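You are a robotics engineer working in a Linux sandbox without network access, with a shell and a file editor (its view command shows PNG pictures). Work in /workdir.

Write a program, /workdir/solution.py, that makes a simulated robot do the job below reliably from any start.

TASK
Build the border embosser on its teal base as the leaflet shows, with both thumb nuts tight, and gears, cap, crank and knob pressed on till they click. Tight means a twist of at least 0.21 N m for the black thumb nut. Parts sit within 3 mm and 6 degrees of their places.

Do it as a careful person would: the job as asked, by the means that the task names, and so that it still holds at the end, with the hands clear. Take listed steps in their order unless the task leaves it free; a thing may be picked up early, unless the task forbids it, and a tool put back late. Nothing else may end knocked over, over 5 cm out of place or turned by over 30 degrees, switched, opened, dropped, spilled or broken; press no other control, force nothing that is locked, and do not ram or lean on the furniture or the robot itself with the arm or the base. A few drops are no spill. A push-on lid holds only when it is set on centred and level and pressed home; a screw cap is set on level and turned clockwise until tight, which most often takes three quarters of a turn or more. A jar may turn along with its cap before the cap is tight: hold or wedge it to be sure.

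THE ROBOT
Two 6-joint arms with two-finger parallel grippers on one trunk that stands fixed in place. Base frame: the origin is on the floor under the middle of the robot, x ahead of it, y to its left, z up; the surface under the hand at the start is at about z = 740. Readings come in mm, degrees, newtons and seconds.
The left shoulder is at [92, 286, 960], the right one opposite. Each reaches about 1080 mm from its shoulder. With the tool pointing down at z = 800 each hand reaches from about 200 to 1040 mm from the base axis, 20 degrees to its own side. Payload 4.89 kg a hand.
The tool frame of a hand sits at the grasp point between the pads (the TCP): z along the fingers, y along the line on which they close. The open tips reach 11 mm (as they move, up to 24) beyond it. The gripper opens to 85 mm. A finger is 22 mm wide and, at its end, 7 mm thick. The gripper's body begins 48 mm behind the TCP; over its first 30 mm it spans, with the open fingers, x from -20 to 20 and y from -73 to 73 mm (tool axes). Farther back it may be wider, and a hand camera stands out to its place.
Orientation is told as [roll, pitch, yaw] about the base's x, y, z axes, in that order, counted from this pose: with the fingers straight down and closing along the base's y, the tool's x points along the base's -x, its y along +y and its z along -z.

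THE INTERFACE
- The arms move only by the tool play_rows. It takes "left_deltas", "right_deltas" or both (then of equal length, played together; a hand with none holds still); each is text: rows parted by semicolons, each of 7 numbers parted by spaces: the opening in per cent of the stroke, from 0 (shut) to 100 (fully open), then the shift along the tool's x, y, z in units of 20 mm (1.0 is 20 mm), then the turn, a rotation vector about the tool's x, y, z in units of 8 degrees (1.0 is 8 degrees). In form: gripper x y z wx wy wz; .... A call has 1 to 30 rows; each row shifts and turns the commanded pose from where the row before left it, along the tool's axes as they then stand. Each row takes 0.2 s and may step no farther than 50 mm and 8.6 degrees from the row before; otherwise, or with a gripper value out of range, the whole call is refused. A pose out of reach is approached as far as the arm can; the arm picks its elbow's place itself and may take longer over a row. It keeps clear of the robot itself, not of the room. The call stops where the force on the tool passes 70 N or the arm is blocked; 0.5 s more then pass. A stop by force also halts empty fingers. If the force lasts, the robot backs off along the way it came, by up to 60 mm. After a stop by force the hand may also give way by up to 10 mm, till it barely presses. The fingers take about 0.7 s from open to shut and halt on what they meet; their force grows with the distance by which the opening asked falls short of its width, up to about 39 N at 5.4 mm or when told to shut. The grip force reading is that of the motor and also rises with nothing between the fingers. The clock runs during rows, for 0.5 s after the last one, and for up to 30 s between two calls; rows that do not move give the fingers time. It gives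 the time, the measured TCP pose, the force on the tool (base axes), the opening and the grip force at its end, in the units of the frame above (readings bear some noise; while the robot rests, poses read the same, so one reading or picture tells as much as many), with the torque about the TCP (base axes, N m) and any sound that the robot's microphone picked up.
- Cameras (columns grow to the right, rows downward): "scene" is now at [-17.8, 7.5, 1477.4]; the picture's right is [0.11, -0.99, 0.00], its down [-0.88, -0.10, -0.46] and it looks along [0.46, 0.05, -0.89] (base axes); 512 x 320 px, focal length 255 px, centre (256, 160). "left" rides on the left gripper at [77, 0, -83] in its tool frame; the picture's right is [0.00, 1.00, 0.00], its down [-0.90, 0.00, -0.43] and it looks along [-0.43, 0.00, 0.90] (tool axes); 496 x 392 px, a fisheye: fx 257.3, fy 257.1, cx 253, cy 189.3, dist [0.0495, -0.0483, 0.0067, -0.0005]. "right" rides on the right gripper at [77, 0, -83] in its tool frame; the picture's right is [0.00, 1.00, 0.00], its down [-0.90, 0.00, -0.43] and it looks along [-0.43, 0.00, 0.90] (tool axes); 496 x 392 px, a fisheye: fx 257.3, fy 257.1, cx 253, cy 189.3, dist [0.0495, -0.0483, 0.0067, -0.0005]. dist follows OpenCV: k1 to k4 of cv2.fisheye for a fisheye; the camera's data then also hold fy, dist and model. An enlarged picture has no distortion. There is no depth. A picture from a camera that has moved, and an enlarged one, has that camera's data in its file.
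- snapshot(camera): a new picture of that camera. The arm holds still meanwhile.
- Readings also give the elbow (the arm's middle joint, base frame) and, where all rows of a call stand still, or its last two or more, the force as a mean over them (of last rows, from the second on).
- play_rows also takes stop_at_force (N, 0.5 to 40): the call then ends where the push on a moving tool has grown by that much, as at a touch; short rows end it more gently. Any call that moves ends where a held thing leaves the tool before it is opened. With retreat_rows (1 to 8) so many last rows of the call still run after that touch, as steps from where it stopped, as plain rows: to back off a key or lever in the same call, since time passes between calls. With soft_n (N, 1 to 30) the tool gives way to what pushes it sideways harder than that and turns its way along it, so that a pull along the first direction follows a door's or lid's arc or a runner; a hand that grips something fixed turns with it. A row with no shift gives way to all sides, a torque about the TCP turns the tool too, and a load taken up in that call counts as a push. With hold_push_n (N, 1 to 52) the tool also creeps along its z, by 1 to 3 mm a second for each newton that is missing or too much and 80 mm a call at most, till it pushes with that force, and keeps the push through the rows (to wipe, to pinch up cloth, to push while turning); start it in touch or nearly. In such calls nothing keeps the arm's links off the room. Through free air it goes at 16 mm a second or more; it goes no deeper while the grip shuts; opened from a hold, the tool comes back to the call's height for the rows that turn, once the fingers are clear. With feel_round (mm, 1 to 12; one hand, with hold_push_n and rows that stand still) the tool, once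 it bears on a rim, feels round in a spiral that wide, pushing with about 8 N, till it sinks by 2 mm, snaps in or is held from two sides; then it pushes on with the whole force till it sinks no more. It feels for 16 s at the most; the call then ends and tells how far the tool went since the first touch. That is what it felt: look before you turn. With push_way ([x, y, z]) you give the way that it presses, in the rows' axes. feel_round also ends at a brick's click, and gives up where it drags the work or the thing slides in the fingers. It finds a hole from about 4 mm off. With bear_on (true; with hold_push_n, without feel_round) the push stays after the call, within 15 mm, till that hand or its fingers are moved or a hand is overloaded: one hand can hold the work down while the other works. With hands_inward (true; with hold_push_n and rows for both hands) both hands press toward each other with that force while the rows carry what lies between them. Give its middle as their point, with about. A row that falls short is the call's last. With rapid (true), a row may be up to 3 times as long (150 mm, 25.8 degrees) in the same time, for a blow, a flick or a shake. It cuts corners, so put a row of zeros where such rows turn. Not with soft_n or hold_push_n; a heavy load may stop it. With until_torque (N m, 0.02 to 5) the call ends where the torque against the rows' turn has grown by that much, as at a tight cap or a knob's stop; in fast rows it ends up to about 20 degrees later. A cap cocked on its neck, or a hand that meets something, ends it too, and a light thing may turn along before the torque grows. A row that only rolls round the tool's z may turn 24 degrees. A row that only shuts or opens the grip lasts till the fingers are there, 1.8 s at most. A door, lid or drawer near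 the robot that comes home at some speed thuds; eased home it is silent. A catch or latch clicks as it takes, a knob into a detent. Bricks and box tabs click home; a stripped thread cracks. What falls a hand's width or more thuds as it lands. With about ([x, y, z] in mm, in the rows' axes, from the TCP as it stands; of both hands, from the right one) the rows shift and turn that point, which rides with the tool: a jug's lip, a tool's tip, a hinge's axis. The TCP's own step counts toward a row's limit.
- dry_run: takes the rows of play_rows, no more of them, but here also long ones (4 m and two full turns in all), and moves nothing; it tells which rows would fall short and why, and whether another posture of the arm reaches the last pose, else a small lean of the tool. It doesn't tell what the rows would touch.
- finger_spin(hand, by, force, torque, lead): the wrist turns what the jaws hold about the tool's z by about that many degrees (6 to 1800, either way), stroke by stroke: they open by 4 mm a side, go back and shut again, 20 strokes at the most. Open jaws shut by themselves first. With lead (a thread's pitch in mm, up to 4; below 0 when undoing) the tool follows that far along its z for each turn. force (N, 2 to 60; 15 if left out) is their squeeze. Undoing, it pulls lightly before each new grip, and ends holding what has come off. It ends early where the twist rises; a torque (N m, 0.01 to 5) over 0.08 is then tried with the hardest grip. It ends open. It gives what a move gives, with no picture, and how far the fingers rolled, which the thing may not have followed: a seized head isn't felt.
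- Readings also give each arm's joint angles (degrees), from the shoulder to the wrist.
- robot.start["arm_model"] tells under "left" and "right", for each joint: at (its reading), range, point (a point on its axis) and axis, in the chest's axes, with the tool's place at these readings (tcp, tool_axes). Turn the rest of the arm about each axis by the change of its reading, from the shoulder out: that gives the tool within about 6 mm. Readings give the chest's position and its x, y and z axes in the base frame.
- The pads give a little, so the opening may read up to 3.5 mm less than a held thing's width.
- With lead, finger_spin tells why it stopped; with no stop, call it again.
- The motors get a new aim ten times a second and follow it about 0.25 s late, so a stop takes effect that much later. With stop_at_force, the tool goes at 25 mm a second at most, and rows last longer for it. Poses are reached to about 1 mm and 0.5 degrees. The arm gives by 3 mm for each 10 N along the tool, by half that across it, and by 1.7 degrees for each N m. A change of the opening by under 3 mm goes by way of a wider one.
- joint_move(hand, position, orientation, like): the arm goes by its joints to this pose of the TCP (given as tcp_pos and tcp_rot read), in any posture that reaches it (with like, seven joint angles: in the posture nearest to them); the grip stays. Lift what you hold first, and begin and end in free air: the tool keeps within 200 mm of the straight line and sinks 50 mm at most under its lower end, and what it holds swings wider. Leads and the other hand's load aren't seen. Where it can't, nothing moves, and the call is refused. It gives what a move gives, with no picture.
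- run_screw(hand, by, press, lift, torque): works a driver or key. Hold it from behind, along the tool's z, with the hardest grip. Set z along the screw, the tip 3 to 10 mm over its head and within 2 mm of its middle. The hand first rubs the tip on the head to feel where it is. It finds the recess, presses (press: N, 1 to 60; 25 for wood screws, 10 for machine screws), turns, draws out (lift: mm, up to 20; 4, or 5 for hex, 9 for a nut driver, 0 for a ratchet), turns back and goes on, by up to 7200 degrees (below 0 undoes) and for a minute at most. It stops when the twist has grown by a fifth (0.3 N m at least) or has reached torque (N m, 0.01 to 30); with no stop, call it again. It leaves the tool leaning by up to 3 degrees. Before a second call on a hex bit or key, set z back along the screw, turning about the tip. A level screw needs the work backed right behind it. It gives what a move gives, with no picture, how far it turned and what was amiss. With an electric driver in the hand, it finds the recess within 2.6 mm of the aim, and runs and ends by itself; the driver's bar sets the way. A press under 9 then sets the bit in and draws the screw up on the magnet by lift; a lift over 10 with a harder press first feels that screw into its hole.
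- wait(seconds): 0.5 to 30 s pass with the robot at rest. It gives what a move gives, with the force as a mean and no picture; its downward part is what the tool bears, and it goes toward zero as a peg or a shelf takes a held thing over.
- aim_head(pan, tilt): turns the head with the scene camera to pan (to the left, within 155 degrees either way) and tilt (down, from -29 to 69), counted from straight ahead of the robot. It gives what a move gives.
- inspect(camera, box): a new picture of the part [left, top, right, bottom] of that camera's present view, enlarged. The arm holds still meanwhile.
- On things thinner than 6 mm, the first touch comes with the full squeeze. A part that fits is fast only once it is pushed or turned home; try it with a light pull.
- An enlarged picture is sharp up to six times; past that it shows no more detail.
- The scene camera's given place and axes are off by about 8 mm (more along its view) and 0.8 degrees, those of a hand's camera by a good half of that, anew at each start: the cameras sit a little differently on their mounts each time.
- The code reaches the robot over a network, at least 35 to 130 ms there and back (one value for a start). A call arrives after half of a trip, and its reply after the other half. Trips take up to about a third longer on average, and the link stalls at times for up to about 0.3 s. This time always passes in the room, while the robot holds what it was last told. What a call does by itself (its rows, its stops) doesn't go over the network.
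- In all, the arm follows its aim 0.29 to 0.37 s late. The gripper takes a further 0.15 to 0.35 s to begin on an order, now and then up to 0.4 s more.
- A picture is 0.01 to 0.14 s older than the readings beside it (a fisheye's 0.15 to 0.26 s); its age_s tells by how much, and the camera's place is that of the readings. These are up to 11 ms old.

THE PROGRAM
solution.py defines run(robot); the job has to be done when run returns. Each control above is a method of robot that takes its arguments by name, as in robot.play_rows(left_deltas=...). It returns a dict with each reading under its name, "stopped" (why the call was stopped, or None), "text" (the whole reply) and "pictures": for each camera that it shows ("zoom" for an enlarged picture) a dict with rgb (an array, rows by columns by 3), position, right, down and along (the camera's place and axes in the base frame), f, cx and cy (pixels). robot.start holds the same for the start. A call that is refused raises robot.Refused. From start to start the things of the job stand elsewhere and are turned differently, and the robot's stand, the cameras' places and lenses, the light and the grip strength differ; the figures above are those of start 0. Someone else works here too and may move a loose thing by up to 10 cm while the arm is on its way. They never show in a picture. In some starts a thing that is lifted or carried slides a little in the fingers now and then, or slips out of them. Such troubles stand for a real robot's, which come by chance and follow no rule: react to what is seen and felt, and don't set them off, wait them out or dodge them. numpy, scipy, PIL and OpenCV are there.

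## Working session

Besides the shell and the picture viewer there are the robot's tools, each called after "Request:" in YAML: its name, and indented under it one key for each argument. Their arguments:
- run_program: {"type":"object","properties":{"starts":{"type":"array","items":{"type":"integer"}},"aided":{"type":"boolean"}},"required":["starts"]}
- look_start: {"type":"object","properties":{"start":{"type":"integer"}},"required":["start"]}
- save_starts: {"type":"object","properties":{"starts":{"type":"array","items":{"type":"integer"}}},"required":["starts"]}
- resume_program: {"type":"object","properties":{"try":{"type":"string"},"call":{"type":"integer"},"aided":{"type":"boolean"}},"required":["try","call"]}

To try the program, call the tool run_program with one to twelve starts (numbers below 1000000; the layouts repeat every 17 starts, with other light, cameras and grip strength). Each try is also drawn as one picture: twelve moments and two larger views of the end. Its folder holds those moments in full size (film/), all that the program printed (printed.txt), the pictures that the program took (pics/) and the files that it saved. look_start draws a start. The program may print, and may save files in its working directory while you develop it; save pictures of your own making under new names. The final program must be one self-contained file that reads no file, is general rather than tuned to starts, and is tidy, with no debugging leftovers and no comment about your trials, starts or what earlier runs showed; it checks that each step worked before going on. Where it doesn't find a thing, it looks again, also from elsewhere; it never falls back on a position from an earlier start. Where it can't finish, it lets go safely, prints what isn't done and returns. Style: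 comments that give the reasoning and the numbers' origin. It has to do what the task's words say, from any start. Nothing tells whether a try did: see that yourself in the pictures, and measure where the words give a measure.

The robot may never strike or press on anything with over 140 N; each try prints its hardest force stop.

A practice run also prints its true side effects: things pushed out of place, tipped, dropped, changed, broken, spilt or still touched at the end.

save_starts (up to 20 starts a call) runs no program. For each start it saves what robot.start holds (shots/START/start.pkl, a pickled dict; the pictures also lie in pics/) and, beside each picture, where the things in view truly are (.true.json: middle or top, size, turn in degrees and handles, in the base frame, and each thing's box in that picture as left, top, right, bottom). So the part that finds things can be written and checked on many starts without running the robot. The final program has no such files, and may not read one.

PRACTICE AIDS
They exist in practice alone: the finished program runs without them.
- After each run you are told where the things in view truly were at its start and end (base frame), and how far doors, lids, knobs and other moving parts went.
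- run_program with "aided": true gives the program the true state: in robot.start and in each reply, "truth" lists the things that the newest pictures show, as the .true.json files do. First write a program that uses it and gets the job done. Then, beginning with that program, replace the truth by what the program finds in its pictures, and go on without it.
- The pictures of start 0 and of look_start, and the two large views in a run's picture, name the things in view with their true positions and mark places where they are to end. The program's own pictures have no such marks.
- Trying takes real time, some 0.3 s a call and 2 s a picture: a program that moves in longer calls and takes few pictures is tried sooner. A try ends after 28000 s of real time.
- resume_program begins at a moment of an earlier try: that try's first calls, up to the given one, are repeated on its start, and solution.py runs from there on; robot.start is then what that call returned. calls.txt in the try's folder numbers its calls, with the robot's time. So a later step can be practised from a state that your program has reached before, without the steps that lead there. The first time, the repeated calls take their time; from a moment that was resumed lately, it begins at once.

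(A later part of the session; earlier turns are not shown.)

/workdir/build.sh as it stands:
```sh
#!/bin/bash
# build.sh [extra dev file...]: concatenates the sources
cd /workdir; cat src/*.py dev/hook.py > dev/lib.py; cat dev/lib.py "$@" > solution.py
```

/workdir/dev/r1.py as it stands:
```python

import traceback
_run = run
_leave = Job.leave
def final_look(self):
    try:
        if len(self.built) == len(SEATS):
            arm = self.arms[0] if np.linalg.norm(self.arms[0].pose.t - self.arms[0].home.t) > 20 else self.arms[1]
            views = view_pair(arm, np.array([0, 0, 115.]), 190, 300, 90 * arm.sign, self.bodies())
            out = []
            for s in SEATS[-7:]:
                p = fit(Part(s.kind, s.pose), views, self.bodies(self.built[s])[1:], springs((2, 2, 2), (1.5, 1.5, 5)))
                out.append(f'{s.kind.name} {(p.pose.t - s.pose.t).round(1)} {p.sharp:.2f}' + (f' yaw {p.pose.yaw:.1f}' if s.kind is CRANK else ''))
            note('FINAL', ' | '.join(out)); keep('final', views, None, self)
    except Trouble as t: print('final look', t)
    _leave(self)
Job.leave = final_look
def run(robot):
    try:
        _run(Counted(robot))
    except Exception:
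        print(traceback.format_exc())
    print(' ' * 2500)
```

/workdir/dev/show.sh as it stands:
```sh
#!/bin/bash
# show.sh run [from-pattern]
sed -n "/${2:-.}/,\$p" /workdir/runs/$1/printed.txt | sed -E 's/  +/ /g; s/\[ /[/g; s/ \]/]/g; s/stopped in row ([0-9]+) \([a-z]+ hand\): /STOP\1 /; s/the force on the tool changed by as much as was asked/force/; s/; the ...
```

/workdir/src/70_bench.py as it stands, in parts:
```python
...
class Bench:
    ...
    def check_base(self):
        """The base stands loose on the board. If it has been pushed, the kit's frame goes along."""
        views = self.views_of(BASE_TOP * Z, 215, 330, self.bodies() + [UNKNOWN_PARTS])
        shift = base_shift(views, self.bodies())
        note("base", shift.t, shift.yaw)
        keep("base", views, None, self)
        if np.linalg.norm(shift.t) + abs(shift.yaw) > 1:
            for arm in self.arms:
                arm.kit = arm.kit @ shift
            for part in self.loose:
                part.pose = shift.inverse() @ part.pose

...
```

```bash
cd /workdir; export OMP_NUM_THREADS=1; sed -i 's/abs(shift.yaw) > 1:/abs(shift.yaw) > 1.3:/' src/70_bench.py; ./build.sh dev/r1.py; (timeout 560 python dev/t20.py 17 18 19 20 22 23 24 > tmp/a.txt 2>&1 & timeout 560 python dev/t20.py 25 26 28 29 31 32 33 > tmp/b.txt 2>&1; wait); cat tmp/a.txt tmp/b.txt | cut -c1-900
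```

```text
17 42s ASIDE black roller r t90 w7.7 z46.8 s90 p5 c1.5 ->t90 | black roller r t90 w7.7 z73.1 s45 p5 c3.8 | ASIDE thumb nut l t0 w28.3 z6.7 s30 p5 c2.6 ->t0 | thumb nut l t0 w28.3 z6.6 s0 p5 c1.4 | ASIDE thumb nut r t90 w28.3 z-2.4 s75 p5 c3.8 ->t44 | thumb nut r t44 w28.3 z7.2 s0 p5 c2.8
18 24s bush r t7 w20.8 z10.5 s0 p5 c4.1 | crank r t10 w17.7 z18.2 s0 p5 c4.3
19 27s ASIDE spacer r t90 w17.7 z16.8 s45 p5 c4.2 ->t0 | spacer r t0 w17.7 z13.8 s0 p5 c1.3 | bush r t7 w20.8 z10.5 s0 p5 c3.8
20 28s ASIDE bush r t90 w20.8 z-5.0 s90 p5 c3.7 ->t63 | ASIDE bush r t63 w20.8 z5.5 s30 p5 c3.1 ->t0 | bush r t0 w20.8 z10.5 s0 p5 c3.0 | ASIDE yellow gear l t0 w17.6 z11.3 s15 p5 c2.8 ->t0 | yellow gear l t0 w17.6 z10.5 s0 p5 c2.7
22 35s black roller r t90 w7.7 z73.1 s45 p5 c5.0 | ASIDE spacer l t90 w17.7 z32.5 s45 p5 c4.7 ->t0 | spacer l t0 w17.7 z13.8 s0 p5 c1.3 | bush r t0 w20.8 z10.5 s0 p5 c4.1 | bush r t0 w20.8 z11.5 s0 p5 c4.6 | ASIDE thumb nut r t0 w28.3 z7.3 s30 p5 c2.6 ->t0 | thumb nut l t0 w28.3 z6.6 s0 p5 c2.6 | ASIDE crank r t90 w67.4 z7.5 s90 p5 c2.8 ->t90 | ASIDE crank r t90 w67.4 z12.1 s45 p5 c4.7 ->t20 | ASIDE crank r t20 w11.9 z16.3 s30 p5 c1.3 ->t20 | crank r t20 w17.7 z7.4 s0 p5 c2.3
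23 30s ASIDE black roller r t90 w7.7 z64.8 s90 p5 c1.0 ->t90 | black roller r t90 w7.7 z73.1 s45 p5 c3.6 | ASIDE spacer l t0 w17.7 z14.0 s15 p5 c1.7 ->t0 | spacer l t0 w17.7 z13.8 s0 p5 c1.3 | bush l t8 w20.8 z10.5 s0 p5 c3.8 | crank r t32 w17.7 z8.4 s0 p5 c3.8
24 34s ASIDE guide l t90 w29.8 z-15.8 s90 p5 c1.6 ->t90 | ASIDE guide l t90 w29.8 z12.8 s45 p5 c4.1 ->t0 | guide l t0 w11.9 z24.4 s0 p5 c1.0 | ASIDE bush l t63 w20.8 z6.5 s45 p5 c3.5 ->t0 | bush l t0 w20.8 z10.5 s0 p5 c3.0 | ASIDE thumb nut l t90 w28.3 z-8.3 s75 p5 c3.3 ->t44 | thumb nut l t44 w28.3 z7.2 s0 p5 c2.9
25 44s ASIDE guide r t90 w29.8 z11.1 s90 p5 c1.3 ->t90 | ASIDE guide r t90 w29.8 z12.8 s45 p5 c3.9 ->t0 | guide r t0 w29.8 z19.6 s0 p5 c0.9 | ASIDE spacer r t90 w17.7 z24.0 s45 p5 c4.1 ->t0 | spacer r t0 w17.7 z13.8 s0 p5 c1.3
26 29s ASIDE spacer l t66 w17.7 z21.1 s60 p5 c3.5 ->t0 | spacer l t0 w17.7 z13.8 s0 p5 c1.3 | ASIDE spacer r t90 w17.7 z9.4 s60 p5 c4.3 ->t0 | spacer r t0 w17.7 z13.8 s0 p5 c1.3
28 32s ASIDE guide l t1 w11.9 z32.0 s30 p5 c5.0 ->t0 | guide l t0 w11.9 z24.4 s0 p5 c0.9 | ASIDE spacer r t90 w17.7 z24.0 s45 p5 c4.2 ->t0 | spacer r t0 w17.7 z13.8 s0 p5 c1.3 | ASIDE bush r t73 w20.8 z-3.8 s75 p5 c1.9 ->t63 | ASIDE bush r t63 w20.8 z5.5 s30 p5 c3.3 ->t0 | bush r t0 w20.8 z10.5 s0 p5 c3.0 | ASIDE yellow gear l t40 w17.6 z11.3 s30 p5 c2.9 ->t0 | yellow gear l t0 w17.6 z10.5 s0 p5 c2.3 | ASIDE cap l t180 w15.8 z-37.9 s135 p5 c5.9 ->t90 | ASIDE cap l t90 w15.8 z1.0 s30 p5 c6.1 ->t0 | cap l t0 w15.8 z3.5 s0 p5 c2.2
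29 31s ASIDE guide l t0 w29.8 z23.2 s15 p5 c2.5 ->t0 | guide l t0 w29.8 z19.6 s0 p5 c0.9 | ASIDE bush r t180 w11.7 z-36.8 s120 p5 c5.0 ->t90 | ASIDE bush l t90 w20.8 z1.6 s45 p5 c4.6 ->t0 | bush l t0 w20.8 z10.5 s0 p5 c3.0 | ASIDE thumb nut r t90 w28.3 z0.8 s60 p5 c4.5 ->t0 | thumb nut r t0 w28.3 z6.6 s0 p5 c1.4 | ASIDE knob l t0 w21.9 z21.6 s30 p5 c2.7 ->t0 | knob l t0 w21.9 z23.5 s0 p5 c1.6
31 29s ASIDE bush r t180 w11.7 z-36.8 s120 p5 c4.9 ->t90 | ASIDE bush r t90 w20.8 z1.6 s45 p5 c4.6 ->t0 | bush r t0 w20.8 z10.5 s0 p5 c3.0 | ASIDE orange gear r t26 w17.6 z11.3 s15 p5 c2.5 ->t0 | orange gear r t0 w17.6 z10.5 s0 p5 c2.3 | ASIDE knob r t86 w21.9 z1.0 s90 p5 c3.5 ->t86 | ASIDE knob r t86 w21.9 z17.6 s45 p5 c4.1 ->t0 | knob r t0 w21.9 z23.5 s0 p5 c1.6
32 36s ASIDE guide l t0 w11.9 z27.0 s15 p5 c1.2 ->t0 | guide l t0 w11.9 z24.4 s0 p5 c0.9 | ASIDE black roller r t90 w31.1 z21.3 s90 p5 c2.4 ->t90 | black roller r t90 w7.7 z73.1 s45 p5 c3.5 | bush l t10 w20.8 z10.5 s0 p5 c3.6 | ASIDE cap l t0 w15.8 z3.7 s15 p5 c2.4 ->t0 | cap l t0 w15.8 z3.5 s0 p5 c2.2 | crank r t20 w17.7 z19.2 s0 p5 c4.2
33 32s bush l t0 w20.8 z11.5 s0 p5 c3.9 | bush l t0 w20.8 z11.5 s0 p5 c4.7 | ASIDE crank r t90 w25 z-11.3 s90 p5 c2.6 ->t90 | ASIDE crank r t90 w67.4 z12.1 s45 p5 c4.6 ->t20 | crank r t20 w17.7 z7.4 s0 p5 c2.5
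```

```bash
cd /workdir; ./build.sh dev/r1.py; python dev/lint.py solution.py | head -20
```

```text
(no output)
```

Request:
run_program:
  starts: [117,118,130,131,120,121,122,123]

```text
start 117: the program ran to its end; ended at 1802 s after 939 calls; force stops 0; side effects: none; picture: runs/027_start117/film.png
truly, at the start (base frame, mm): bronze bush middle [362.0, -126.0, 758.0], turned 20.0 degrees; bronze bush middle [213.0, 31.0, 747.0], turned -60.0 degrees; bronze bush middle [509.0, 118.0, 748.0], turned -91.0 degrees; bronze bush middle [468.0, -225.0, 758.0], turned 150.0 degrees; brass pattern roller middle [412.0, 444.0, 795.0], turned 128.0 degrees; black pressure roller middle [252.0, -304.0, 755.0], turned 4.0 degrees; white strip guide middle [291.0, 448.0, 764.0], turned 159.0 degrees; spacer tube middle [411.0, 316.0, 777.0], turned -62.0 degrees; white strip guide middle [264.0, -88.0, 775.0], turned 12.0 degrees; spacer tube middle [266.0, -120.0, 777.0], turned -174.0 degrees; teal bridge plate middle [297.0, 80.0, 764.0], turned -90.0 degrees; black thumb nut middle [266.0, 313.0, 760.0], turned 70.0 degrees; black thumb nut middle [415.0, -256.0, 749.0], turned -68.0 degrees; orange gear middle [223.0, 135.0, 748.0], turned 52.0 degrees; yellow gear middle [387.0, 218.0, 759.0], turned 93.0 degrees; black spindle cap middle [273.0, 390.0, 757.0], turned -32.0 degrees
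truly, at the end (base frame, mm): bronze bush middle [427.0, 96.0, 765.0], turned 33.0 degrees; bronze bush middle [427.0, 64.0, 827.0], turned -141.0 degrees; bronze bush middle [427.0, 95.0, 827.0], turned 132.0 degrees; bronze bush middle [427.0, 64.0, 765.0], turned -48.0 degrees; brass pattern roller middle [427.0, 96.0, 814.0], turned 66.0 degrees; black pressure roller middle [427.0, 64.0, 810.0], turned 99.0 degrees; white strip guide middle [394.0, 80.0, 782.0], turned 90.0 degrees; spacer tube middle [427.0, 10.0, 793.0], turned -121.0 degrees; white strip guide middle [460.0, 80.0, 782.0], turned -90.0 degrees; spacer tube middle [427.0, 150.0, 793.0], turned -160.0 degrees; teal bridge plate middle [427.0, 80.0, 824.0], turned -90.0 degrees; black thumb nut middle [427.0, 10.0, 838.0], turned -104.0 degrees; black thumb nut middle [427.0, 150.0, 838.0], turned -164.0 degrees; orange gear middle [427.0, 96.0, 844.0], turned 3.0 degrees; yellow gear middle [427.0, 64.0, 844.0], turned 33.0 degrees; black spindle cap middle [427.0, 64.0, 858.0], turned -93.0 degrees

start 118: the program ran to its end; ended at 1806 s after 953 calls; force stops 0; side effects: none; picture: runs/027_start118/film.png
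truly, at the start (base frame, mm): bronze bush middle [372.0, 248.0, 758.0], turned -5.0 degrees; bronze bush middle [468.0, -220.0, 758.0], turned -54.0 degrees; bronze bush middle [281.0, 184.0, 747.0], turned 116.0 degrees; bronze bush middle [304.0, -283.0, 758.0], turned 137.0 degrees; brass pattern roller middle [492.0, 257.0, 806.0], turned 97.0 degrees; black pressure roller middle [403.0, -172.0, 802.0], turned -34.0 degrees; white strip guide middle [349.0, 197.0, 775.0], turned -134.0 degrees; spacer tube middle [400.0, 118.0, 777.0], turned 68.0 degrees; white strip guide middle [330.0, -172.0, 775.0], turned 162.0 degrees; spacer tube middle [381.0, -277.0, 777.0], turned -78.0 degrees; teal bridge plate middle [347.0, -20.0, 764.0], turned -90.0 degrees; black thumb nut middle [455.0, 328.0, 749.0], turned -2.0 degrees; black thumb nut middle [262.0, 74.0, 749.0], turned -43.0 degrees; orange gear middle [255.0, 13.0, 748.0], turned 127.0 degrees; yellow gear middle [362.0, 290.0, 759.0], turned -93.0 degrees; black spindle cap middle [545.0, 117.0, 757.0], turned -127.0 degrees
truly, at the end (base frame, mm): bronze bush middle [477.0, -36.0, 765.0], turned -19.0 degrees; bronze bush middle [477.0, -4.0, 765.0], turned -23.0 degrees; bronze bush middle [478.0, -4.0, 827.0], turned 88.0 degrees; brass pattern roller middle [478.0, -4.0, 814.0], turned 73.0 degrees; black pressure roller middle [477.0, -36.0, 810.0], turned 30.0 degrees; white strip guide middle [510.0, -20.0, 782.0], turned -90.0 degrees; spacer tube middle [477.0, 50.0, 793.0], turned 38.0 degrees; white strip guide middle [444.0, -20.0, 782.0], turned -90.0 degrees; spacer tube middle [478.0, -90.0, 793.0], turned -4.0 degrees; teal bridge plate middle [477.0, -20.0, 824.0], turned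 -90.0 degrees; black thumb nut middle [477.0, -90.0, 838.0], turned -150.0 degrees; black thumb nut middle [477.0, 50.0, 838.0], turned -102.0 degrees; orange gear middle [478.0, -4.0, 844.0], turned 128.0 degrees; yellow gear middle [477.0, -36.0, 844.0], turned -163.0 degrees; black spindle cap middle [477.0, -36.0, 858.0], turned -132.0 degrees; silver crank middle [478.0, -29.0, 872.0], turned -89.0 degrees

start 130: the program ran to its end; ended at 1793 s after 891 calls; force stops 0; side effects: none; picture: runs/027_start130/film.png
truly, at the start (base frame, mm): bronze bush middle [426.0, 48.0, 758.0], turned -59.0 degrees; bronze bush middle [511.0, -201.0, 749.0], turned -78.0 degrees; bronze bush middle [450.0, 92.0, 758.0], turned -104.0 degrees; bronze bush middle [348.0, -289.0, 758.0], turned 109.0 degrees; brass pattern roller middle [285.0, 245.0, 806.0], turned -136.0 degrees; black pressure roller middle [334.0, -401.0, 791.0], turned -132.0 degrees; white strip guide middle [316.0, 99.0, 775.0], turned 42.0 degrees; spacer tube middle [233.0, -64.0, 766.0], turned 24.0 degrees; white strip guide middle [200.0, -297.0, 764.0], turned -47.0 degrees; spacer tube middle [206.0, -146.0, 749.0], turned 95.0 degrees; teal bridge plate middle [297.0, -70.0, 764.0], turned -90.0 degrees; black thumb nut middle [360.0, 272.0, 749.0], turned -103.0 degrees; black thumb nut middle [400.0, -242.0, 760.0], turned -54.0 degrees; orange gear middle [427.0, -364.0, 759.0], turned -146.0 degrees; yellow gear middle [236.0, 101.0, 756.0], turned 178.0 degrees; black spindle cap middle [203.0, -107.0, 746.0], turned 106.0 degrees
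truly, at the end (base frame, mm): bronze bush middle [427.0, -54.0, 827.0], turned -22.0 degrees; bronze bush middle [427.0, -86.0, 827.0], turned -23.0 degrees; bronze bush middle [427.0, -86.0, 765.0], turned -103.0 degrees; bronze bush middle [427.0, -54.0, 765.0], turned 153.0 degrees; brass pattern roller middle [427.0, -54.0, 814.0], turned -178.0 degrees; black pressure roller middle [427.0, -86.0, 810.0], turned -22.0 degrees; white strip guide middle [460.0, -70.0, 782.0], turned 90.0 degrees; spacer tube middle [426.0, 0.0, 793.0], turned 10.0 degrees; white strip guide middle [393.0, -70.0, 782.0], turned 90.0 degrees; spacer tube middle [427.0, -139.0, 793.0], turned 61.0 degrees; teal bridge plate middle [427.0, -70.0, 824.0], turned -90.0 degrees; black thumb nut middle [427.0, -140.0, 838.0], turned -123.0 degrees; black thumb nut middle [427.0, 0.0, 838.0], turned -95.0 degrees; orange gear middle [427.0, -54.0, 844.0], turned -98.0 degrees; yellow gear middle [427.0, -86.0, 844.0], turned 134.0 degrees; black spindle cap middle [427.0, -86.0, 858.0], turned 21.0 degrees

start 131: the program ran to its end; ended at 2071 s after 1050 calls; force stops 0; side effects: none; picture: runs/027_start131/film.png
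truly, at the start (base frame, mm): bronze bush middle [425.0, 198.0, 758.0], turned -165.0 degrees; bronze bush middle [201.0, 122.0, 747.0], turned -18.0 degrees; bronze bush middle [369.0, 237.0, 758.0], turned -14.0 degrees; bronze bush middle [446.0, -271.0, 747.0], turned 155.0 degrees; brass pattern roller middle [289.0, 266.0, 806.0], turned -140.0 degrees; black pressure roller middle [341.0, -67.0, 802.0], turned -10.0 degrees; white strip guide middle [210.0, 250.0, 764.0], turned 9.0 degrees; spacer tube middle [517.0, 281.0, 766.0], turned -13.0 degrees; white strip guide middle [496.0, -29.0, 775.0], turned 4.0 degrees; spacer tube middle [409.0, -187.0, 777.0], turned -68.0 degrees; teal bridge plate middle [297.0, 80.0, 764.0], turned -90.0 degrees; black thumb nut middle [405.0, 363.0, 760.0], turned 159.0 degrees; black thumb nut middle [346.0, -257.0, 754.0], turned 5.0 degrees; orange gear middle [221.0, -62.0, 748.0], turned 137.0 degrees; yellow gear middle [553.0, 393.0, 748.0], turned 27.0 degrees; black spindle cap middle [335.0, 394.0, 757.0], turned -91.0 degrees
truly, at the end (base frame, mm): bronze bush middle [426.0, 65.0, 765.0], turned -97.0 degrees; bronze bush middle [427.0, 96.0, 765.0], turned -74.0 degrees; bronze bush middle [426.0, 96.0, 827.0], turned -88.0 degrees; brass pattern roller middle [427.0, 96.0, 814.0], turned -167.0 degrees; black pressure roller middle [426.0, 64.0, 810.0], turned 36.0 degrees; white strip guide middle [393.0, 81.0, 782.0], turned 90.0 degrees; spacer tube middle [426.0, 11.0, 793.0], turned -42.0 degrees; white strip guide middle [460.0, 80.0, 782.0], turned 90.0 degrees; spacer tube middle [428.0, 151.0, 793.0], turned -38.0 degrees; teal bridge plate middle [426.0, 80.0, 824.0], turned -90.0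 degrees; black thumb nut middle [427.0, 150.0, 838.0], turned 87.0 degrees; black thumb nut middle [426.0, 10.0, 838.0], turned -127.0 degrees; orange gear middle [427.0, 96.0, 844.0], turned -174.0 degrees; yellow gear middle [426.0, 64.0, 844.0], turned -64.0 degrees; black spindle cap middle [426.0, 64.0, 858.0], turned -104.0 degrees; silver crank middle [427.0, 72.0, 872.0], turned -89.0 degrees

start 120: the program ran to its end; ended at 1791 s after 755 calls; force stops 0; side effects: none; picture: runs/027_start120/film.png
truly, at the start (base frame, mm): bronze bush middle [321.0, 59.0, 747.0], turned 120.0 degrees; bronze bush middle [605.0, -373.0, 747.0], turned -179.0 degrees; bronze bush middle [491.0, 96.0, 758.0], turned -90.0 degrees; bronze bush middle [509.0, -347.0, 748.0], turned -96.0 degrees; brass pattern roller middle [321.0, 278.0, 795.0], turned -16.0 degrees; black pressure roller middle [417.0, -333.0, 802.0], turned -12.0 degrees; white strip guide middle [613.0, 329.0, 764.0], turned -61.0 degrees; spacer tube middle [296.0, 214.0, 766.0], turned 25.0 degrees; white strip guide middle [511.0, -304.0, 775.0], turned -174.0 degrees; spacer tube middle [621.0, 24.0, 766.0], turned -80.0 degrees; teal bridge plate middle [397.0, -20.0, 764.0], turned -90.0 degrees; black thumb nut middle [378.0, 319.0, 749.0], turned -169.0 degrees; black thumb nut middle [343.0, -317.0, 760.0], turned -58.0 degrees; orange gear middle [304.0, 8.0, 748.0], turned 11.0 degrees; yellow gear middle [506.0, 234.0, 759.0], turned 174.0 degrees; black spindle cap middle [505.0, 357.0, 746.0], turned 70.0 degrees
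truly, at the end (base frame, mm): bronze bush middle [527.0, -33.0, 765.0], turned 31.0 degrees; bronze bush middle [526.0, -1.0, 765.0], turned -132.0 degrees; bronze bush middle [526.0, -1.0, 827.0], turned -39.0 degrees; brass pattern roller middle [526.0, -1.0, 814.0], turned -45.0 degrees; black pressure roller middle [527.0, -33.0, 810.0], turned 78.0 degrees; white strip guide middle [560.0, -17.0, 782.0], turned -90.0 degrees; spacer tube middle [527.0, -87.0, 793.0], turned 10.0 degrees; white strip guide middle [494.0, -17.0, 782.0], turned -90.0 degrees; spacer tube middle [526.0, 53.0, 793.0], turned -115.0 degrees; teal bridge plate middle [526.0, -17.0, 824.0], turned -90.0 degrees; black thumb nut middle [527.0, -87.0, 838.0], turned 18.0 degrees; black thumb nut middle [526.0, 53.0, 838.0], turned -164.0 degrees; orange gear middle [526.0, -1.0, 844.0], turned 13.0 degrees; yellow gear middle [527.0, -33.0, 844.0], turned 113.0 degrees; black spindle cap middle [527.0, -33.0, 858.0], turned 9.0 degrees; silver crank middle [526.0, -25.0, 872.0], turned -89.0 degrees

start 121: the program ran to its end; ended at 1517 s after 749 calls; force stops 0; side effects: none; picture: runs/027_start121/film.png
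truly, at the start (base frame, mm): bronze bush middle [628.0, 303.0, 747.0], turned -36.0 degrees; bronze bush middle [406.0, -359.0, 747.0], turned -178.0 degrees; bronze bush middle [397.0, 118.0, 758.0], turned -177.0 degrees; bronze bush middle [616.0, -174.0, 747.0], turned -24.0 degrees; brass pattern roller middle [469.0, 330.0, 795.0], turned -137.0 degrees; black pressure roller middle [326.0, 20.0, 791.0], turned -21.0 degrees; white strip guide middle [306.0, 130.0, 764.0], turned 121.0 degrees; spacer tube middle [393.0, 171.0, 777.0], turned -168.0 degrees; white strip guide middle [585.0, -262.0, 775.0], turned -56.0 degrees; spacer tube middle [564.0, -372.0, 749.0], turned 174.0 degrees; teal bridge plate middle [397.0, -20.0, 764.0], turned -90.0 degrees; black thumb nut middle [380.0, 223.0, 760.0], turned -38.0 degrees; black thumb nut middle [659.0, -299.0, 749.0], turned 29.0 degrees; orange gear middle [317.0, -56.0, 748.0], turned -20.0 degrees; yellow gear middle [508.0, 176.0, 759.0], turned 104.0 degrees; black spindle cap middle [306.0, 233.0, 746.0], turned -47.0 degrees
truly, at the end (base frame, mm): bronze bush middle [527.0, -4.0, 765.0], turned -82.0 degrees; bronze bush middle [526.0, -36.0, 765.0], turned -12.0 degrees; bronze bush middle [527.0, -4.0, 827.0], turned 135.0 degrees; bronze bush middle [526.0, -36.0, 827.0], turned 25.0 degrees; brass pattern roller middle [527.0, -4.0, 814.0], turned 180.0 degrees; black pressure roller middle [527.0, -36.0, 810.0], turned -65.0 degrees; white strip guide middle [559.0, -20.0, 782.0], turned 90.0 degrees; spacer tube middle [527.0, 50.0, 793.0], turned 163.0 degrees; white strip guide middle [493.0, -19.0, 782.0], turned -91.0 degrees; spacer tube middle [526.0, -90.0, 793.0], turned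 -135.0 degrees; teal bridge plate middle [526.0, -20.0, 824.0], turned -90.0 degrees; black thumb nut middle [527.0, 50.0, 838.0], turned -95.0 degrees; black thumb nut middle [526.0, -90.0, 838.0], turned -1.0 degrees; orange gear middle [527.0, -4.0, 844.0], turned 0.0 degrees; yellow gear middle [527.0, -36.0, 844.0], turned 33.0 degrees; black spindle cap middle [527.0, -36.0, 858.0], turned -68.0 degrees

start 122: the program ran to its end; ended at 1736 s after 888 calls; force stops 0; side effects: none; picture: runs/027_start122/film.png
truly, at the start (base frame, mm): bronze bush middle [549.0, 341.0, 758.0], turned 81.0 degrees; bronze bush middle [467.0, -278.0, 747.0], turned -93.0 degrees; bronze bush middle [282.0, 280.0, 750.0], turned 116.0 degrees; bronze bush middle [350.0, -215.0, 758.0], turned -73.0 degrees; brass pattern roller middle [561.0, 278.0, 795.0], turned 41.0 degrees; black pressure roller middle [451.0, -134.0, 802.0], turned -116.0 degrees; white strip guide middle [340.0, 446.0, 764.0], turned -156.0 degrees; spacer tube middle [386.0, 398.0, 777.0], turned -156.0 degrees; white strip guide middle [261.0, 20.0, 764.0], turned 30.0 degrees; spacer tube middle [460.0, -39.0, 777.0], turned 177.0 degrees; teal bridge plate middle [347.0, 80.0, 764.0], turned -90.0 degrees; black thumb nut middle [342.0, -107.0, 760.0], turned -148.0 degrees; black thumb nut middle [562.0, 45.0, 751.0], turned -102.0 degrees; orange gear middle [261.0, -51.0, 748.0], turned 7.0 degrees; yellow gear middle [271.0, 370.0, 748.0], turned -38.0 degrees; black spindle cap middle [250.0, 210.0, 746.0], turned 43.0 degrees
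truly, at the end (base frame, mm): bronze bush middle [477.0, 64.0, 827.0], turned 66.0 degrees; bronze bush middle [477.0, 96.0, 827.0], turned 40.0 degrees; brass pattern roller middle [477.0, 96.0, 814.0], turned 8.0 degrees; black pressure roller middle [477.0, 64.0, 810.0], turned -43.0 degrees; white strip guide middle [443.0, 80.0, 782.0], turned 90.0 degrees; spacer tube middle [477.0, 150.0, 793.0], turned 129.0 degrees; white strip guide middle [510.0, 80.0, 782.0], turned 90.0 degrees; spacer tube middle [477.0, 10.0, 793.0], turned 176.0 degrees; teal bridge plate middle [477.0, 80.0, 824.0], turned -90.0 degrees; black thumb nut middle [477.0, 150.0, 838.0], turned 154.0 degrees; black thumb nut middle [477.0, 10.0, 838.0], turned -158.0 degrees; orange gear middle [477.0, 96.0, 844.0], turned 6.0 degrees; yellow gear middle [477.0, 64.0, 844.0], turned -108.0 degrees; black spindle cap middle [477.0, 64.0, 858.0], turned 12.0 degrees; silver crank middle [477.0, 71.0, 872.0], turned -90.0 degrees; red crank knob middle [477.0, 45.0, 894.0], turned 174.0 degrees

start 123: the program ran to its end; ended at 1467 s after 751 calls; force stops 0; side effects: none; picture: runs/027_start123/film.png
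truly, at the start (base frame, mm): bronze bush middle [643.0, 314.0, 747.0], turned 129.0 degrees; bronze bush middle [811.0, -371.0, 747.0], turned -18.0 degrees; bronze bush middle [594.0, 338.0, 747.0], turned 61.0 degrees; bronze bush middle [657.0, -243.0, 758.0], turned 38.0 degrees; brass pattern roller middle [509.0, 241.0, 795.0], turned 113.0 degrees; black pressure roller middle [592.0, -240.0, 802.0], turned -30.0 degrees; white strip guide middle [836.0, 219.0, 764.0], turned 61.0 degrees; spacer tube middle [719.0, 316.0, 766.0], turned 151.0 degrees; white strip guide middle [716.0, -242.0, 775.0], turned 88.0 degrees; spacer tube middle [529.0, -141.0, 766.0], turned 0.0 degrees; teal bridge plate middle [597.0, -20.0, 764.0], turned -90.0 degrees; black thumb nut middle [507.0, -31.0, 749.0], turned 8.0 degrees; black thumb nut middle [797.0, -194.0, 760.0], turned -88.0 degrees; orange gear middle [836.0, -286.0, 748.0], turned 28.0 degrees; yellow gear middle [515.0, 310.0, 748.0], turned -147.0 degrees; black spindle cap middle [853.0, 259.0, 746.0], turned -29.0 degrees
truly, at the end (base frame, mm): bronze bush middle [727.0, -36.0, 827.0], turned 156.0 degrees; bronze bush middle [727.0, -36.0, 765.0], turned 89.0 degrees; bronze bush middle [727.0, -4.0, 765.0], turned 10.0 degrees; bronze bush middle [727.0, -4.0, 827.0], turned 73.0 degrees; brass pattern roller middle [727.0, -4.0, 814.0], turned 83.0 degrees; black pressure roller middle [727.0, -36.0, 810.0], turned 44.0 degrees; white strip guide middle [760.0, -21.0, 782.0], turned 90.0 degrees; spacer tube middle [728.0, 50.0, 793.0], turned 103.0 degrees; white strip guide middle [694.0, -20.0, 782.0], turned 90.0 degrees; spacer tube middle [727.0, -90.0, 793.0], turned 29.0 degrees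; teal bridge plate middle [727.0, -20.0, 824.0], turned -90.0 degrees; black thumb nut middle [727.0, 50.0, 838.0], turned -48.0 degrees; black thumb nut middle [727.0, -90.0, 838.0], turned -153.0 degrees; orange gear middle [727.0, -4.0, 844.0], turned 104.0 degrees; yellow gear middle [727.0, -36.0, 844.0], turned 133.0 degrees; black spindle cap middle [727.0, -36.0, 858.0], turned -61.0 degrees
```

```bash
cd /workdir; cat dev/sum.sh; dev/sum.sh 027 230 22; grep -H "STOP\|heard.*thud\| base " runs/027_*/printed.txt | grep -v "in the base" | cut -c1-260
```

```text
#!/bin/bash
# sum.sh NNN : the notable lines of every start of a run
F='^ *[0-9]* k[0-9]* \(down\|gate\|hover\|gripped\|===\|plan\|examined\|in hand \[\|seated\|in seat\|pressed [0-9]\|calib\|spun\|sighted\|set down\|felt\|aside\|\[.heard: snap\|survey\|look round\|wiggled\|heard: snap False\|heard: thud\)'
for d in /workdir/runs/$1_*; do b=$(basename $d); echo "#### $b"; /workdir/dev/show.sh $b . ${2:-170} | grep -v "$F" | head -${3:-30}; done
#### 027_start117
 536 k11 in hand SLID [-0.11 0.87 -11.72] 51.47 0.6 0.16 20.7
right bush in the base: the bush has slid too far in the fingers
 545 k12 in hand SLID [4.45 0.18 3.46] 71.44 0.6 0.95 20.7
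 554 k13 in hand SLID [0.17 0.31 -1.13] 14.15 0.6 0.93 20.7
 589 k16 marks 283 283
 589 k16 base [0.03 0.11 0.] 0.0
 596 k18 fallen []
 884 k44 in hand SLID [0.03 0.16 -4.32] 0.11 0.88 0.57 7.5
 896 k45 in hand SLID [-0.35 0.06 2.4] -0.76 0.9 0.63 7.5
 1014 k55 in hand SLID [-0.35 0.03 2.77] 1.2 0.85 0.99 7.8
 1318 k81 in hand SLID [-1.4 0.24 -0.3] -12.86 0.94 0.95 20.8
left bush in the bridge: the bush has slid too far in the fingers
 1354 k84 marks 121 126
 1354 k84 base [0.02 0.2 -0.] -0.02
 1362 k86 fallen []
right thumb nut: the right hand did not get there: it has no clear way
 1842 k111 marks 118 125
 1842 k111 base [0.33 0.17 -0.] 0.16
 1846 k113 fallen []
right thumb nut: the right hand did not get there: it has no clear way
 1878 k115 marks 116 125
 1878 k115 base [0.34 0.28 -0.] 0.01
#### 027_start118
 1072 k59 short [-1.53 1.23 -3.49] STOP4 force
left bush in the bridge: the fingers did not get down to the bush
 1093 k60 marks 117 125
 1093 k60 base [0.25 0.15 0.] 0.02
 1102 k62 fallen []
 1209 k71 short [0.66 -0.2 -2.39] STOP6 force
right bush in the bridge: the fingers did not get down to the bush
 1234 k72 marks 120 125
 1234 k72 base [0.11 0.34 -0.] 0.06
 1239 k74 fallen []
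 1263 k76 short [1.11 0.84 -10.47] STOP13 force
right bush in the bridge: the fingers did not get down to the bush
 1283 k77 marks 118 124
 1283 k77 base [0.2 0.14 -0.] 0.03
 1288 k79 fallen []
right bush in the bridge: the fingers missed the bush
 1385 k86 marks 117 124
 1385 k86 base [0.2 0.02 0.] 0.02
 1391 k88 fallen []
 2372 k139 crank off [1.9 -0.02 0.51]
 2389 k139 FINAL thumb nut [0.1 -0.9 0.1] 0.83 | thumb nut [0.1 -0.1 -0.] 0.87 | orange gear [0.7 -0. -0.3] 0.81 | yellow gear [-0.6 0.1 -0.2] 0.73 | cap [-0.5 0.1 -1.4] 0.85 | crank [0.6 0.3 -0.6] 0.72 yaw -88.8 | knob [1.4 1. 1.
The embosser is built.
#### 027_start120
 STOP 488 play_rows {} STOP7 the held thing left the tool (rebased)
left thumb nut: the thumb nut has left the grip
 1671 k78 marks 121 125
 1671 k78 base [-0.3 2.99 -0.] 0.41
 1677 k80 fallen [(array([-0.24, 70.08, 103.59]), 1, np.float64(0.93), 180)]
 1678 k80 retrieve (True, np.float64(1.4062801283338917))
 STOP 525 finger_spin {'hand': 'left', 'by': -1400, 'lead': np.float64(-1.25)} it has come off its thread and is still held
 2532 k115 crank off [1.73 0.28 0.29]
 2547 k115 FINAL thumb nut [0. -0.9 -0.1] 0.81 | thumb nut [-0.5 -0.2 -0.1] 0.86 | orange gear [-0.5 0.1 -0.2] 0.81 | yellow gear [0. 0. -1.2] 0.70 | cap [0.5 -0.1 -0.8] 0.86 | crank [-0.6 0.1 -0.4] 0.73 yaw -88.4 | knob [0.1 1.2 
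The embosser is built.
#### 027_start121
 558 k16 in hand SLID [0.07 -0.33 2.92] -0.2 0.83 0.87 12.2
 1167 k73 in hand SLID [-0.01 0.18 2.96] -0.01 0.9 0.86 20.0
right bush in the bridge: the bush has slid too far in the fingers
 1205 k76 marks 123 125
 1205 k76 base [0.59 0.1 -0.] 0.0
 1211 k78 fallen []
 2119 k118 crank off [0.74 -0.43 0.51]
 2134 k118 FINAL thumb nut [-0.1 0.1 -1.] 0.78 | thumb nut [-1. 0.2 -0.4] 0.82 | orange gear [-0. 0.7 -0.6] 0.74 | yellow gear [-0.3 0.6 -0.1] 0.66 | cap [-0.2 0.5 -0.8] 0.75 | crank [-0.1 0.6 -0.7] 0.72 yaw -88.3 | knob [1. 1.6 0
The embosser is built.
#### 027_start122
 STOP 143 play_rows {} STOP11 the held thing left the tool (rebased)
right bush in the base: the left hand did not get there: STOP11 the held thing left the tool (rebased)
 553 k11 marks 223 283
 553 k11 base [0.05 0.35 0.] 0.04
 560 k13 fallen []
 STOP 460 play_rows {} STOP20 the held thing left the tool (rebased)
left bush in the bridge: the left hand did not get there: STOP20 the held thing left the tool (rebased)
 1229 k71 marks 128 128
 1229 k71 base [0.03 -0.02 -0.] -0.02
 1236 k73 fallen []
 2357 k139 crank off [0.52 0.36 0.87]
 2367 k139 FINAL thumb nut [0.1 0.2 -0.2] 0.90 | thumb nut [-0.1 0.1 0.] 0.88 | orange gear [0.5 -0.1 0.1] 0.83 | yellow gear [0. -0.1 -0.] 0.82 | cap [-0. 0. -1.3] 0.82 | crank [0.5 0.1 -0.5] 0.74 yaw -89.1 | knob [0.7 1. 1.3] 0.
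The embosser is built.
#### 027_start123
orange gear: the fingers missed the orange gear
 1755 k84 marks 125 125
 1755 k84 base [0.42 -0.14 0.] -0.04
 1762 k86 fallen []
 2048 k114 crank off [1.09 -1.18 -0.11]
 2061 k114 FINAL thumb nut [-0.4 -0.5 1.2] 0.88 | thumb nut [-0.3 -0.3 0.3] 0.89 | orange gear [-0.6 0.1 0.7] 0.86 | yellow gear [-0.5 -0. 0.] 0.79 | cap [-0.5 -0. -0.5] 0.87 | crank [-0.7 0.1 0.8] 0.79 yaw -89.5 | knob [0.4 1.2 1
The embosser is built.
#### 027_start130
 578 k16 in hand SLID [-0.74 0.28 7.29] -1.36 0.89 0.96 30.2
 2062 k104 in hand SLID [0.82 0.37 0.69] 7.37 0.86 0.81 17.3
 STOP 691 play_rows {} STOP13 the held thing left the tool (rebased)
yellow gear: the left hand did not get there: STOP13 the held thing left the tool (rebased)
 2115 k110 marks 126 129
 2115 k110 base [-0.11 0.04 -0.] -0.15
 2120 k112 fallen []
 2238 k122 in hand SLID [-0.71 0.35 7.7] 33.11 0.61 0.97 16.1
 2425 k139 crank off [1.15 -0.21 0.09]
 2440 k139 FINAL thumb nut [-0.5 -0.5 -0.4] 0.82 | thumb nut [-0.5 -0.2 -0.3] 0.82 | orange gear [0.2 0.6 -0.9] 0.75 | yellow gear [-0.1 -0.2 -1.4] 0.70 | cap [0.5 -0.7 -0.8] 0.85 | crank [0.2 0.3 -0.7] 0.72 yaw -89.6 | knob [0. 1
The embosser is built.
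#### 027_start131
 531 k11 in hand SLID [-1.18 -0.46 -11.79] 45.8 0.78 0.0 20.8
right bush in the base: the bush has slid too far in the fingers
 543 k12 in hand SLID [-1.57 -0.19 15.81] 45.08 0.54 0.99 20.8
 579 k15 marks 283 283
 579 k15 base [0.14 0.08 0.] 0.02
 587 k17 fallen []
 632 k21 in hand SLID [-0.84 -0.49 -11.09] 46.2 0.74 0.06 20.8
right bush in the base: the bush has slid too far in the fingers
 642 k22 in hand SLID [-6.11 0.37 17.81] -33.16 0.6 0.99 20.8
 672 k25 marks 283 283
 672 k25 base [0.39 0.24 0.] -0.02
 679 k27 fallen []
 736 k31 in hand SLID [-1.02 -0.83 -13.31] 45.7 0.83 0.0 20.5
right bush in the base: the bush has slid too far in the fingers
 749 k32 in hand SLID [-5.62 0.67 18.88] -32.59 0.62 0.96 20.5
 785 k35 marks 283 283
 785 k35 base [0.15 0.06 -0.] -0.02
 795 k37 fallen []
 846 k41 in hand SLID [-0.01 -0.84 -4.29] -0.0 0.94 0.0 20.9
right bush in the base: the bush has slid too far in the fingers
 856 k42 in hand SLID [0.02 0.27 4.62] 0.03 0.95 0.96 20.9
 886 k45 marks 283 283
runs/027_start117/printed.txt:  589 k16 base [0.03 0.11 0.  ] 0.0
runs/027_start117/printed.txt: 1354 k84 base [ 0.02  0.2  -0.  ] -0.02
runs/027_start117/printed.txt: 1842 k111 base [ 0.33  0.17 -0.  ] 0.16
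runs/027_start117/printed.txt: 1878 k115 base [ 0.34  0.28 -0.  ] 0.01
runs/027_start118/printed.txt: 1093 k60 base [0.25 0.15 0.  ] 0.02
runs/027_start118/printed.txt: 1234 k72 base [ 0.11  0.34 -0.  ] 0.06
runs/027_start118/printed.txt: 1283 k77 base [ 0.2   0.14 -0.  ] 0.03
runs/027_start118/printed.txt: 1385 k86 base [0.2  0.02 0.  ] 0.02
runs/027_start120/printed.txt:      STOP 488 play_rows {} stopped in row 7 (right hand): the held thing left the tool; the commanded pose is now the measured one
runs/027_start120/printed.txt: 1671 k78 base [-0.3   2.99 -0.  ] 0.41
runs/027_start120/printed.txt:      STOP 525 finger_spin {'hand': 'left', 'by': -1400, 'lead': np.float64(-1.25)} it has come off its thread and is still held
runs/027_start121/printed.txt: 1205 k76 base [ 0.59  0.1  -0.  ] 0.0
runs/027_start122/printed.txt:      STOP 143 play_rows {} stopped in row 11 (left hand): the held thing left the tool; the commanded pose is now the measured one
runs/027_start122/printed.txt:  537 k10      heard: thud False
runs/027_start122/printed.txt:  553 k11 base [0.05 0.35 0.  ] 0.04
runs/027_start122/printed.txt:      STOP 460 play_rows {} stopped in row 20 (left hand): the held thing left the tool; the commanded pose is now the measured one
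runs/027_start122/printed.txt: 1229 k71 base [ 0.03 -0.02 -0.  ] -0.02
runs/027_start123/printed.txt: 1755 k84 base [ 0.42 -0.14  0.  ] -0.04
runs/027_start130/printed.txt:      STOP 691 play_rows {} stopped in row 13 (left hand): the held thing left the tool; the commanded pose is now the measured one
runs/027_start130/printed.txt: 2115 k110 base [-0.11  0.04 -0.  ] -0.15
runs/027_start131/printed.txt:  579 k15 base [0.14 0.08 0.  ] 0.02
runs/027_start131/printed.txt:  672 k25 base [0.39 0.24 0.  ] -0.02
runs/027_start131/printed.txt:  785 k35 base [ 0.15  0.06 -0.  ] -0.02
runs/027_start131/printed.txt:  886 k45 base [0.19 0.16 0.  ] 0.0
```

```bash
cd /workdir; tail -qn2 runs/027_start117/printed.txt runs/027_start131/printed.txt | cut -c1-300 | grep -v "^ *$"; echo; sed -n '/step 11 /,/step 12 /p' runs/027_start120/printed.txt | cut -c1-210 | head -24; echo; sed -n '/step 12 /,/step 13 /p' runs/027_start117/printed.txt | cut -c1-210 | grep -v "marks\|in seat\|fallen\| base" | head -32
```

```text
The embosser is built.
The embosser is built.

 1136 k72 === step 11 left thumb nut after call 447
 1157 k73 examined thumb nut [-184.18 -296.85   20.09] 0 [('thumb nut', array([0.01, 0.05, 0.09]), 0, 0.91, 0.99)]
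 1159 k73 plan right True 28.3 0 6.61 5 1.42
 1164 k73   hover [-0.42 -0.28 -0.01] 0.86
 1172 k74   gripped 28.3 28.1 27.7 [ 0.68 -0.37  0.75] [0.  0.  1.2]
 1176 k74   in hand  [-0.23 -0.07  0.07] -0.16 0.89 0.99 28.1
 1185 k75   in hand  [-0.01 -0.46  0.19] -0.13 0.91 0.96 28.1
 1190 k76   gate 12.0 [-0.34 -0.1   0.2 ] [-0.1  0.6  0.2]
 1193 k76   down 8.0 [-0.24  0.3   9.  ] [ 0.6 -1.6 -0.4] None
 1196 k76   down 4.5 [-0.54  0.1   7.1 ] [-0.6  0.  -0.5] stopped in row 3 (right hand): the force on the tool changed
 1199 k76   in hand  [-0.18 -0.06  0.  ] -0.16 0.91 0.98 28.1
 1199 k77   seated? [-0.38  0.12  0.1 ] 0.13
 1283 k77   spun [ -0.63  69.7  123.45] fingers rolled: 1050.0 | strokes: 7
 1367 k77   spun [ -0.23  70.7  123.05] fingers rolled: 900.0 | strokes: 6
 1428 k77   spun [  0.27  70.8  123.05] fingers rolled: 255.0 | strokes: 4 | stopped: the twist at the wrist rose to the torque asked for
 1571 k77   spun [ -0.53  70.5  130.35] fingers rolled: -871.0 | strokes: 7
 1648 k77   spun [ -0.13  70.1  133.45] fingers rolled: -720.0 | strokes: 5
      STOP 488 play_rows {} stopped in row 7 (right hand): the held thing left the tool; the commanded pose is now the measured one
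left thumb nut: the thumb nut has left the grip
 1657 k77 look round [  0.27  70.5  154.65]
 1671 k78   marks 121 125
 1671 k78 base [-0.3   2.99 -0.  ] 0.41
 1677 k79   in seat [-0.34  0.16  5.49] 0.55 0.93 0.97 179.6
 1677 k80 fallen [(array([ -0.24,  70.08, 103.59]), 1, np.float64(0.93), 180)]

 1811 k109 === step 12 right thumb nut after call 673
 1818 k110 examined thumb nut [-160.87  233.37   19.96] 0 [('thumb nut', array([ 0.  , -0.61,  0.09]), 0, 0.91, 0.96)]
 1819 k110 plan right True 28.3 0 6.61 5 3.1
right thumb nut: the right hand did not get there: it has no clear way
 1826 k110 look round [-46.24 192.1  153.7 ]
 1854 k114 examined thumb nut [-160.86  232.81   20.11] 0 [('thumb nut', array([0.04, 0.14, 0.01]), 0, 0.93, 0.96)]
 1855 k114 plan right True 28.3 0 6.61 5 3.21
right thumb nut: the right hand did not get there: it has no clear way
 1860 k114 look round [-60.18 303.81 153.5 ]
 1894 k118 examined thumb nut [-160.84  232.99   20.08] 0 [('thumb nut', array([-0.09, -0.1 , -0.03]), 0, 0.9, 0.94)]
 1895 k118 plan right True 28.3 0 6.61 5 3.28
 1899 k118   hover [ 0.26 -0.01 -0.  ] 0.88
 1905 k119   gripped 28.3 27.6 28.2 [-0.61 -0.68  0.08] [0.4 0.2 0. ]
 1909 k119   in hand  [0.01 0.24 0.21] -0.1 0.89 0.97 27.6
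 1916 k120   in hand  [-0.2   0.04  0.05] -0.09 0.89 0.99 27.6
 1919 k121   gate 12.0 [-0.1  -0.27  0.49] [-0.4  0.4  0. ]
 1922 k121   down 8.0 [ 0.3  -0.37  9.29] [-0.7  1.8  0.6] None
 1925 k121   down 4.5 [-0.1   0.03  7.59] [-1.1 -0.3  0. ] stopped in row 5 (right hand): the force on the tool changed
 1928 k121   in hand  [-0.07  0.07  0.23] -0.05 0.91 0.99 27.3
 1928 k122   seated? [-0.16  0.07  0.36] 0.18
 2021 k122   spun [  0.33 -69.72 123.9 ] fingers rolled: 1050.0 | strokes: 7
 2098 k122   spun [  0.33 -69.92 122.6 ] fingers rolled: 900.0 | strokes: 6
 2150 k122   spun [  0.23 -69.92 122.1 ] fingers rolled: 251.0 | strokes: 4 | stopped: the twist at the wrist rose to the torque asked for
 2151 k122 === step 13 orange gear after call 759
```

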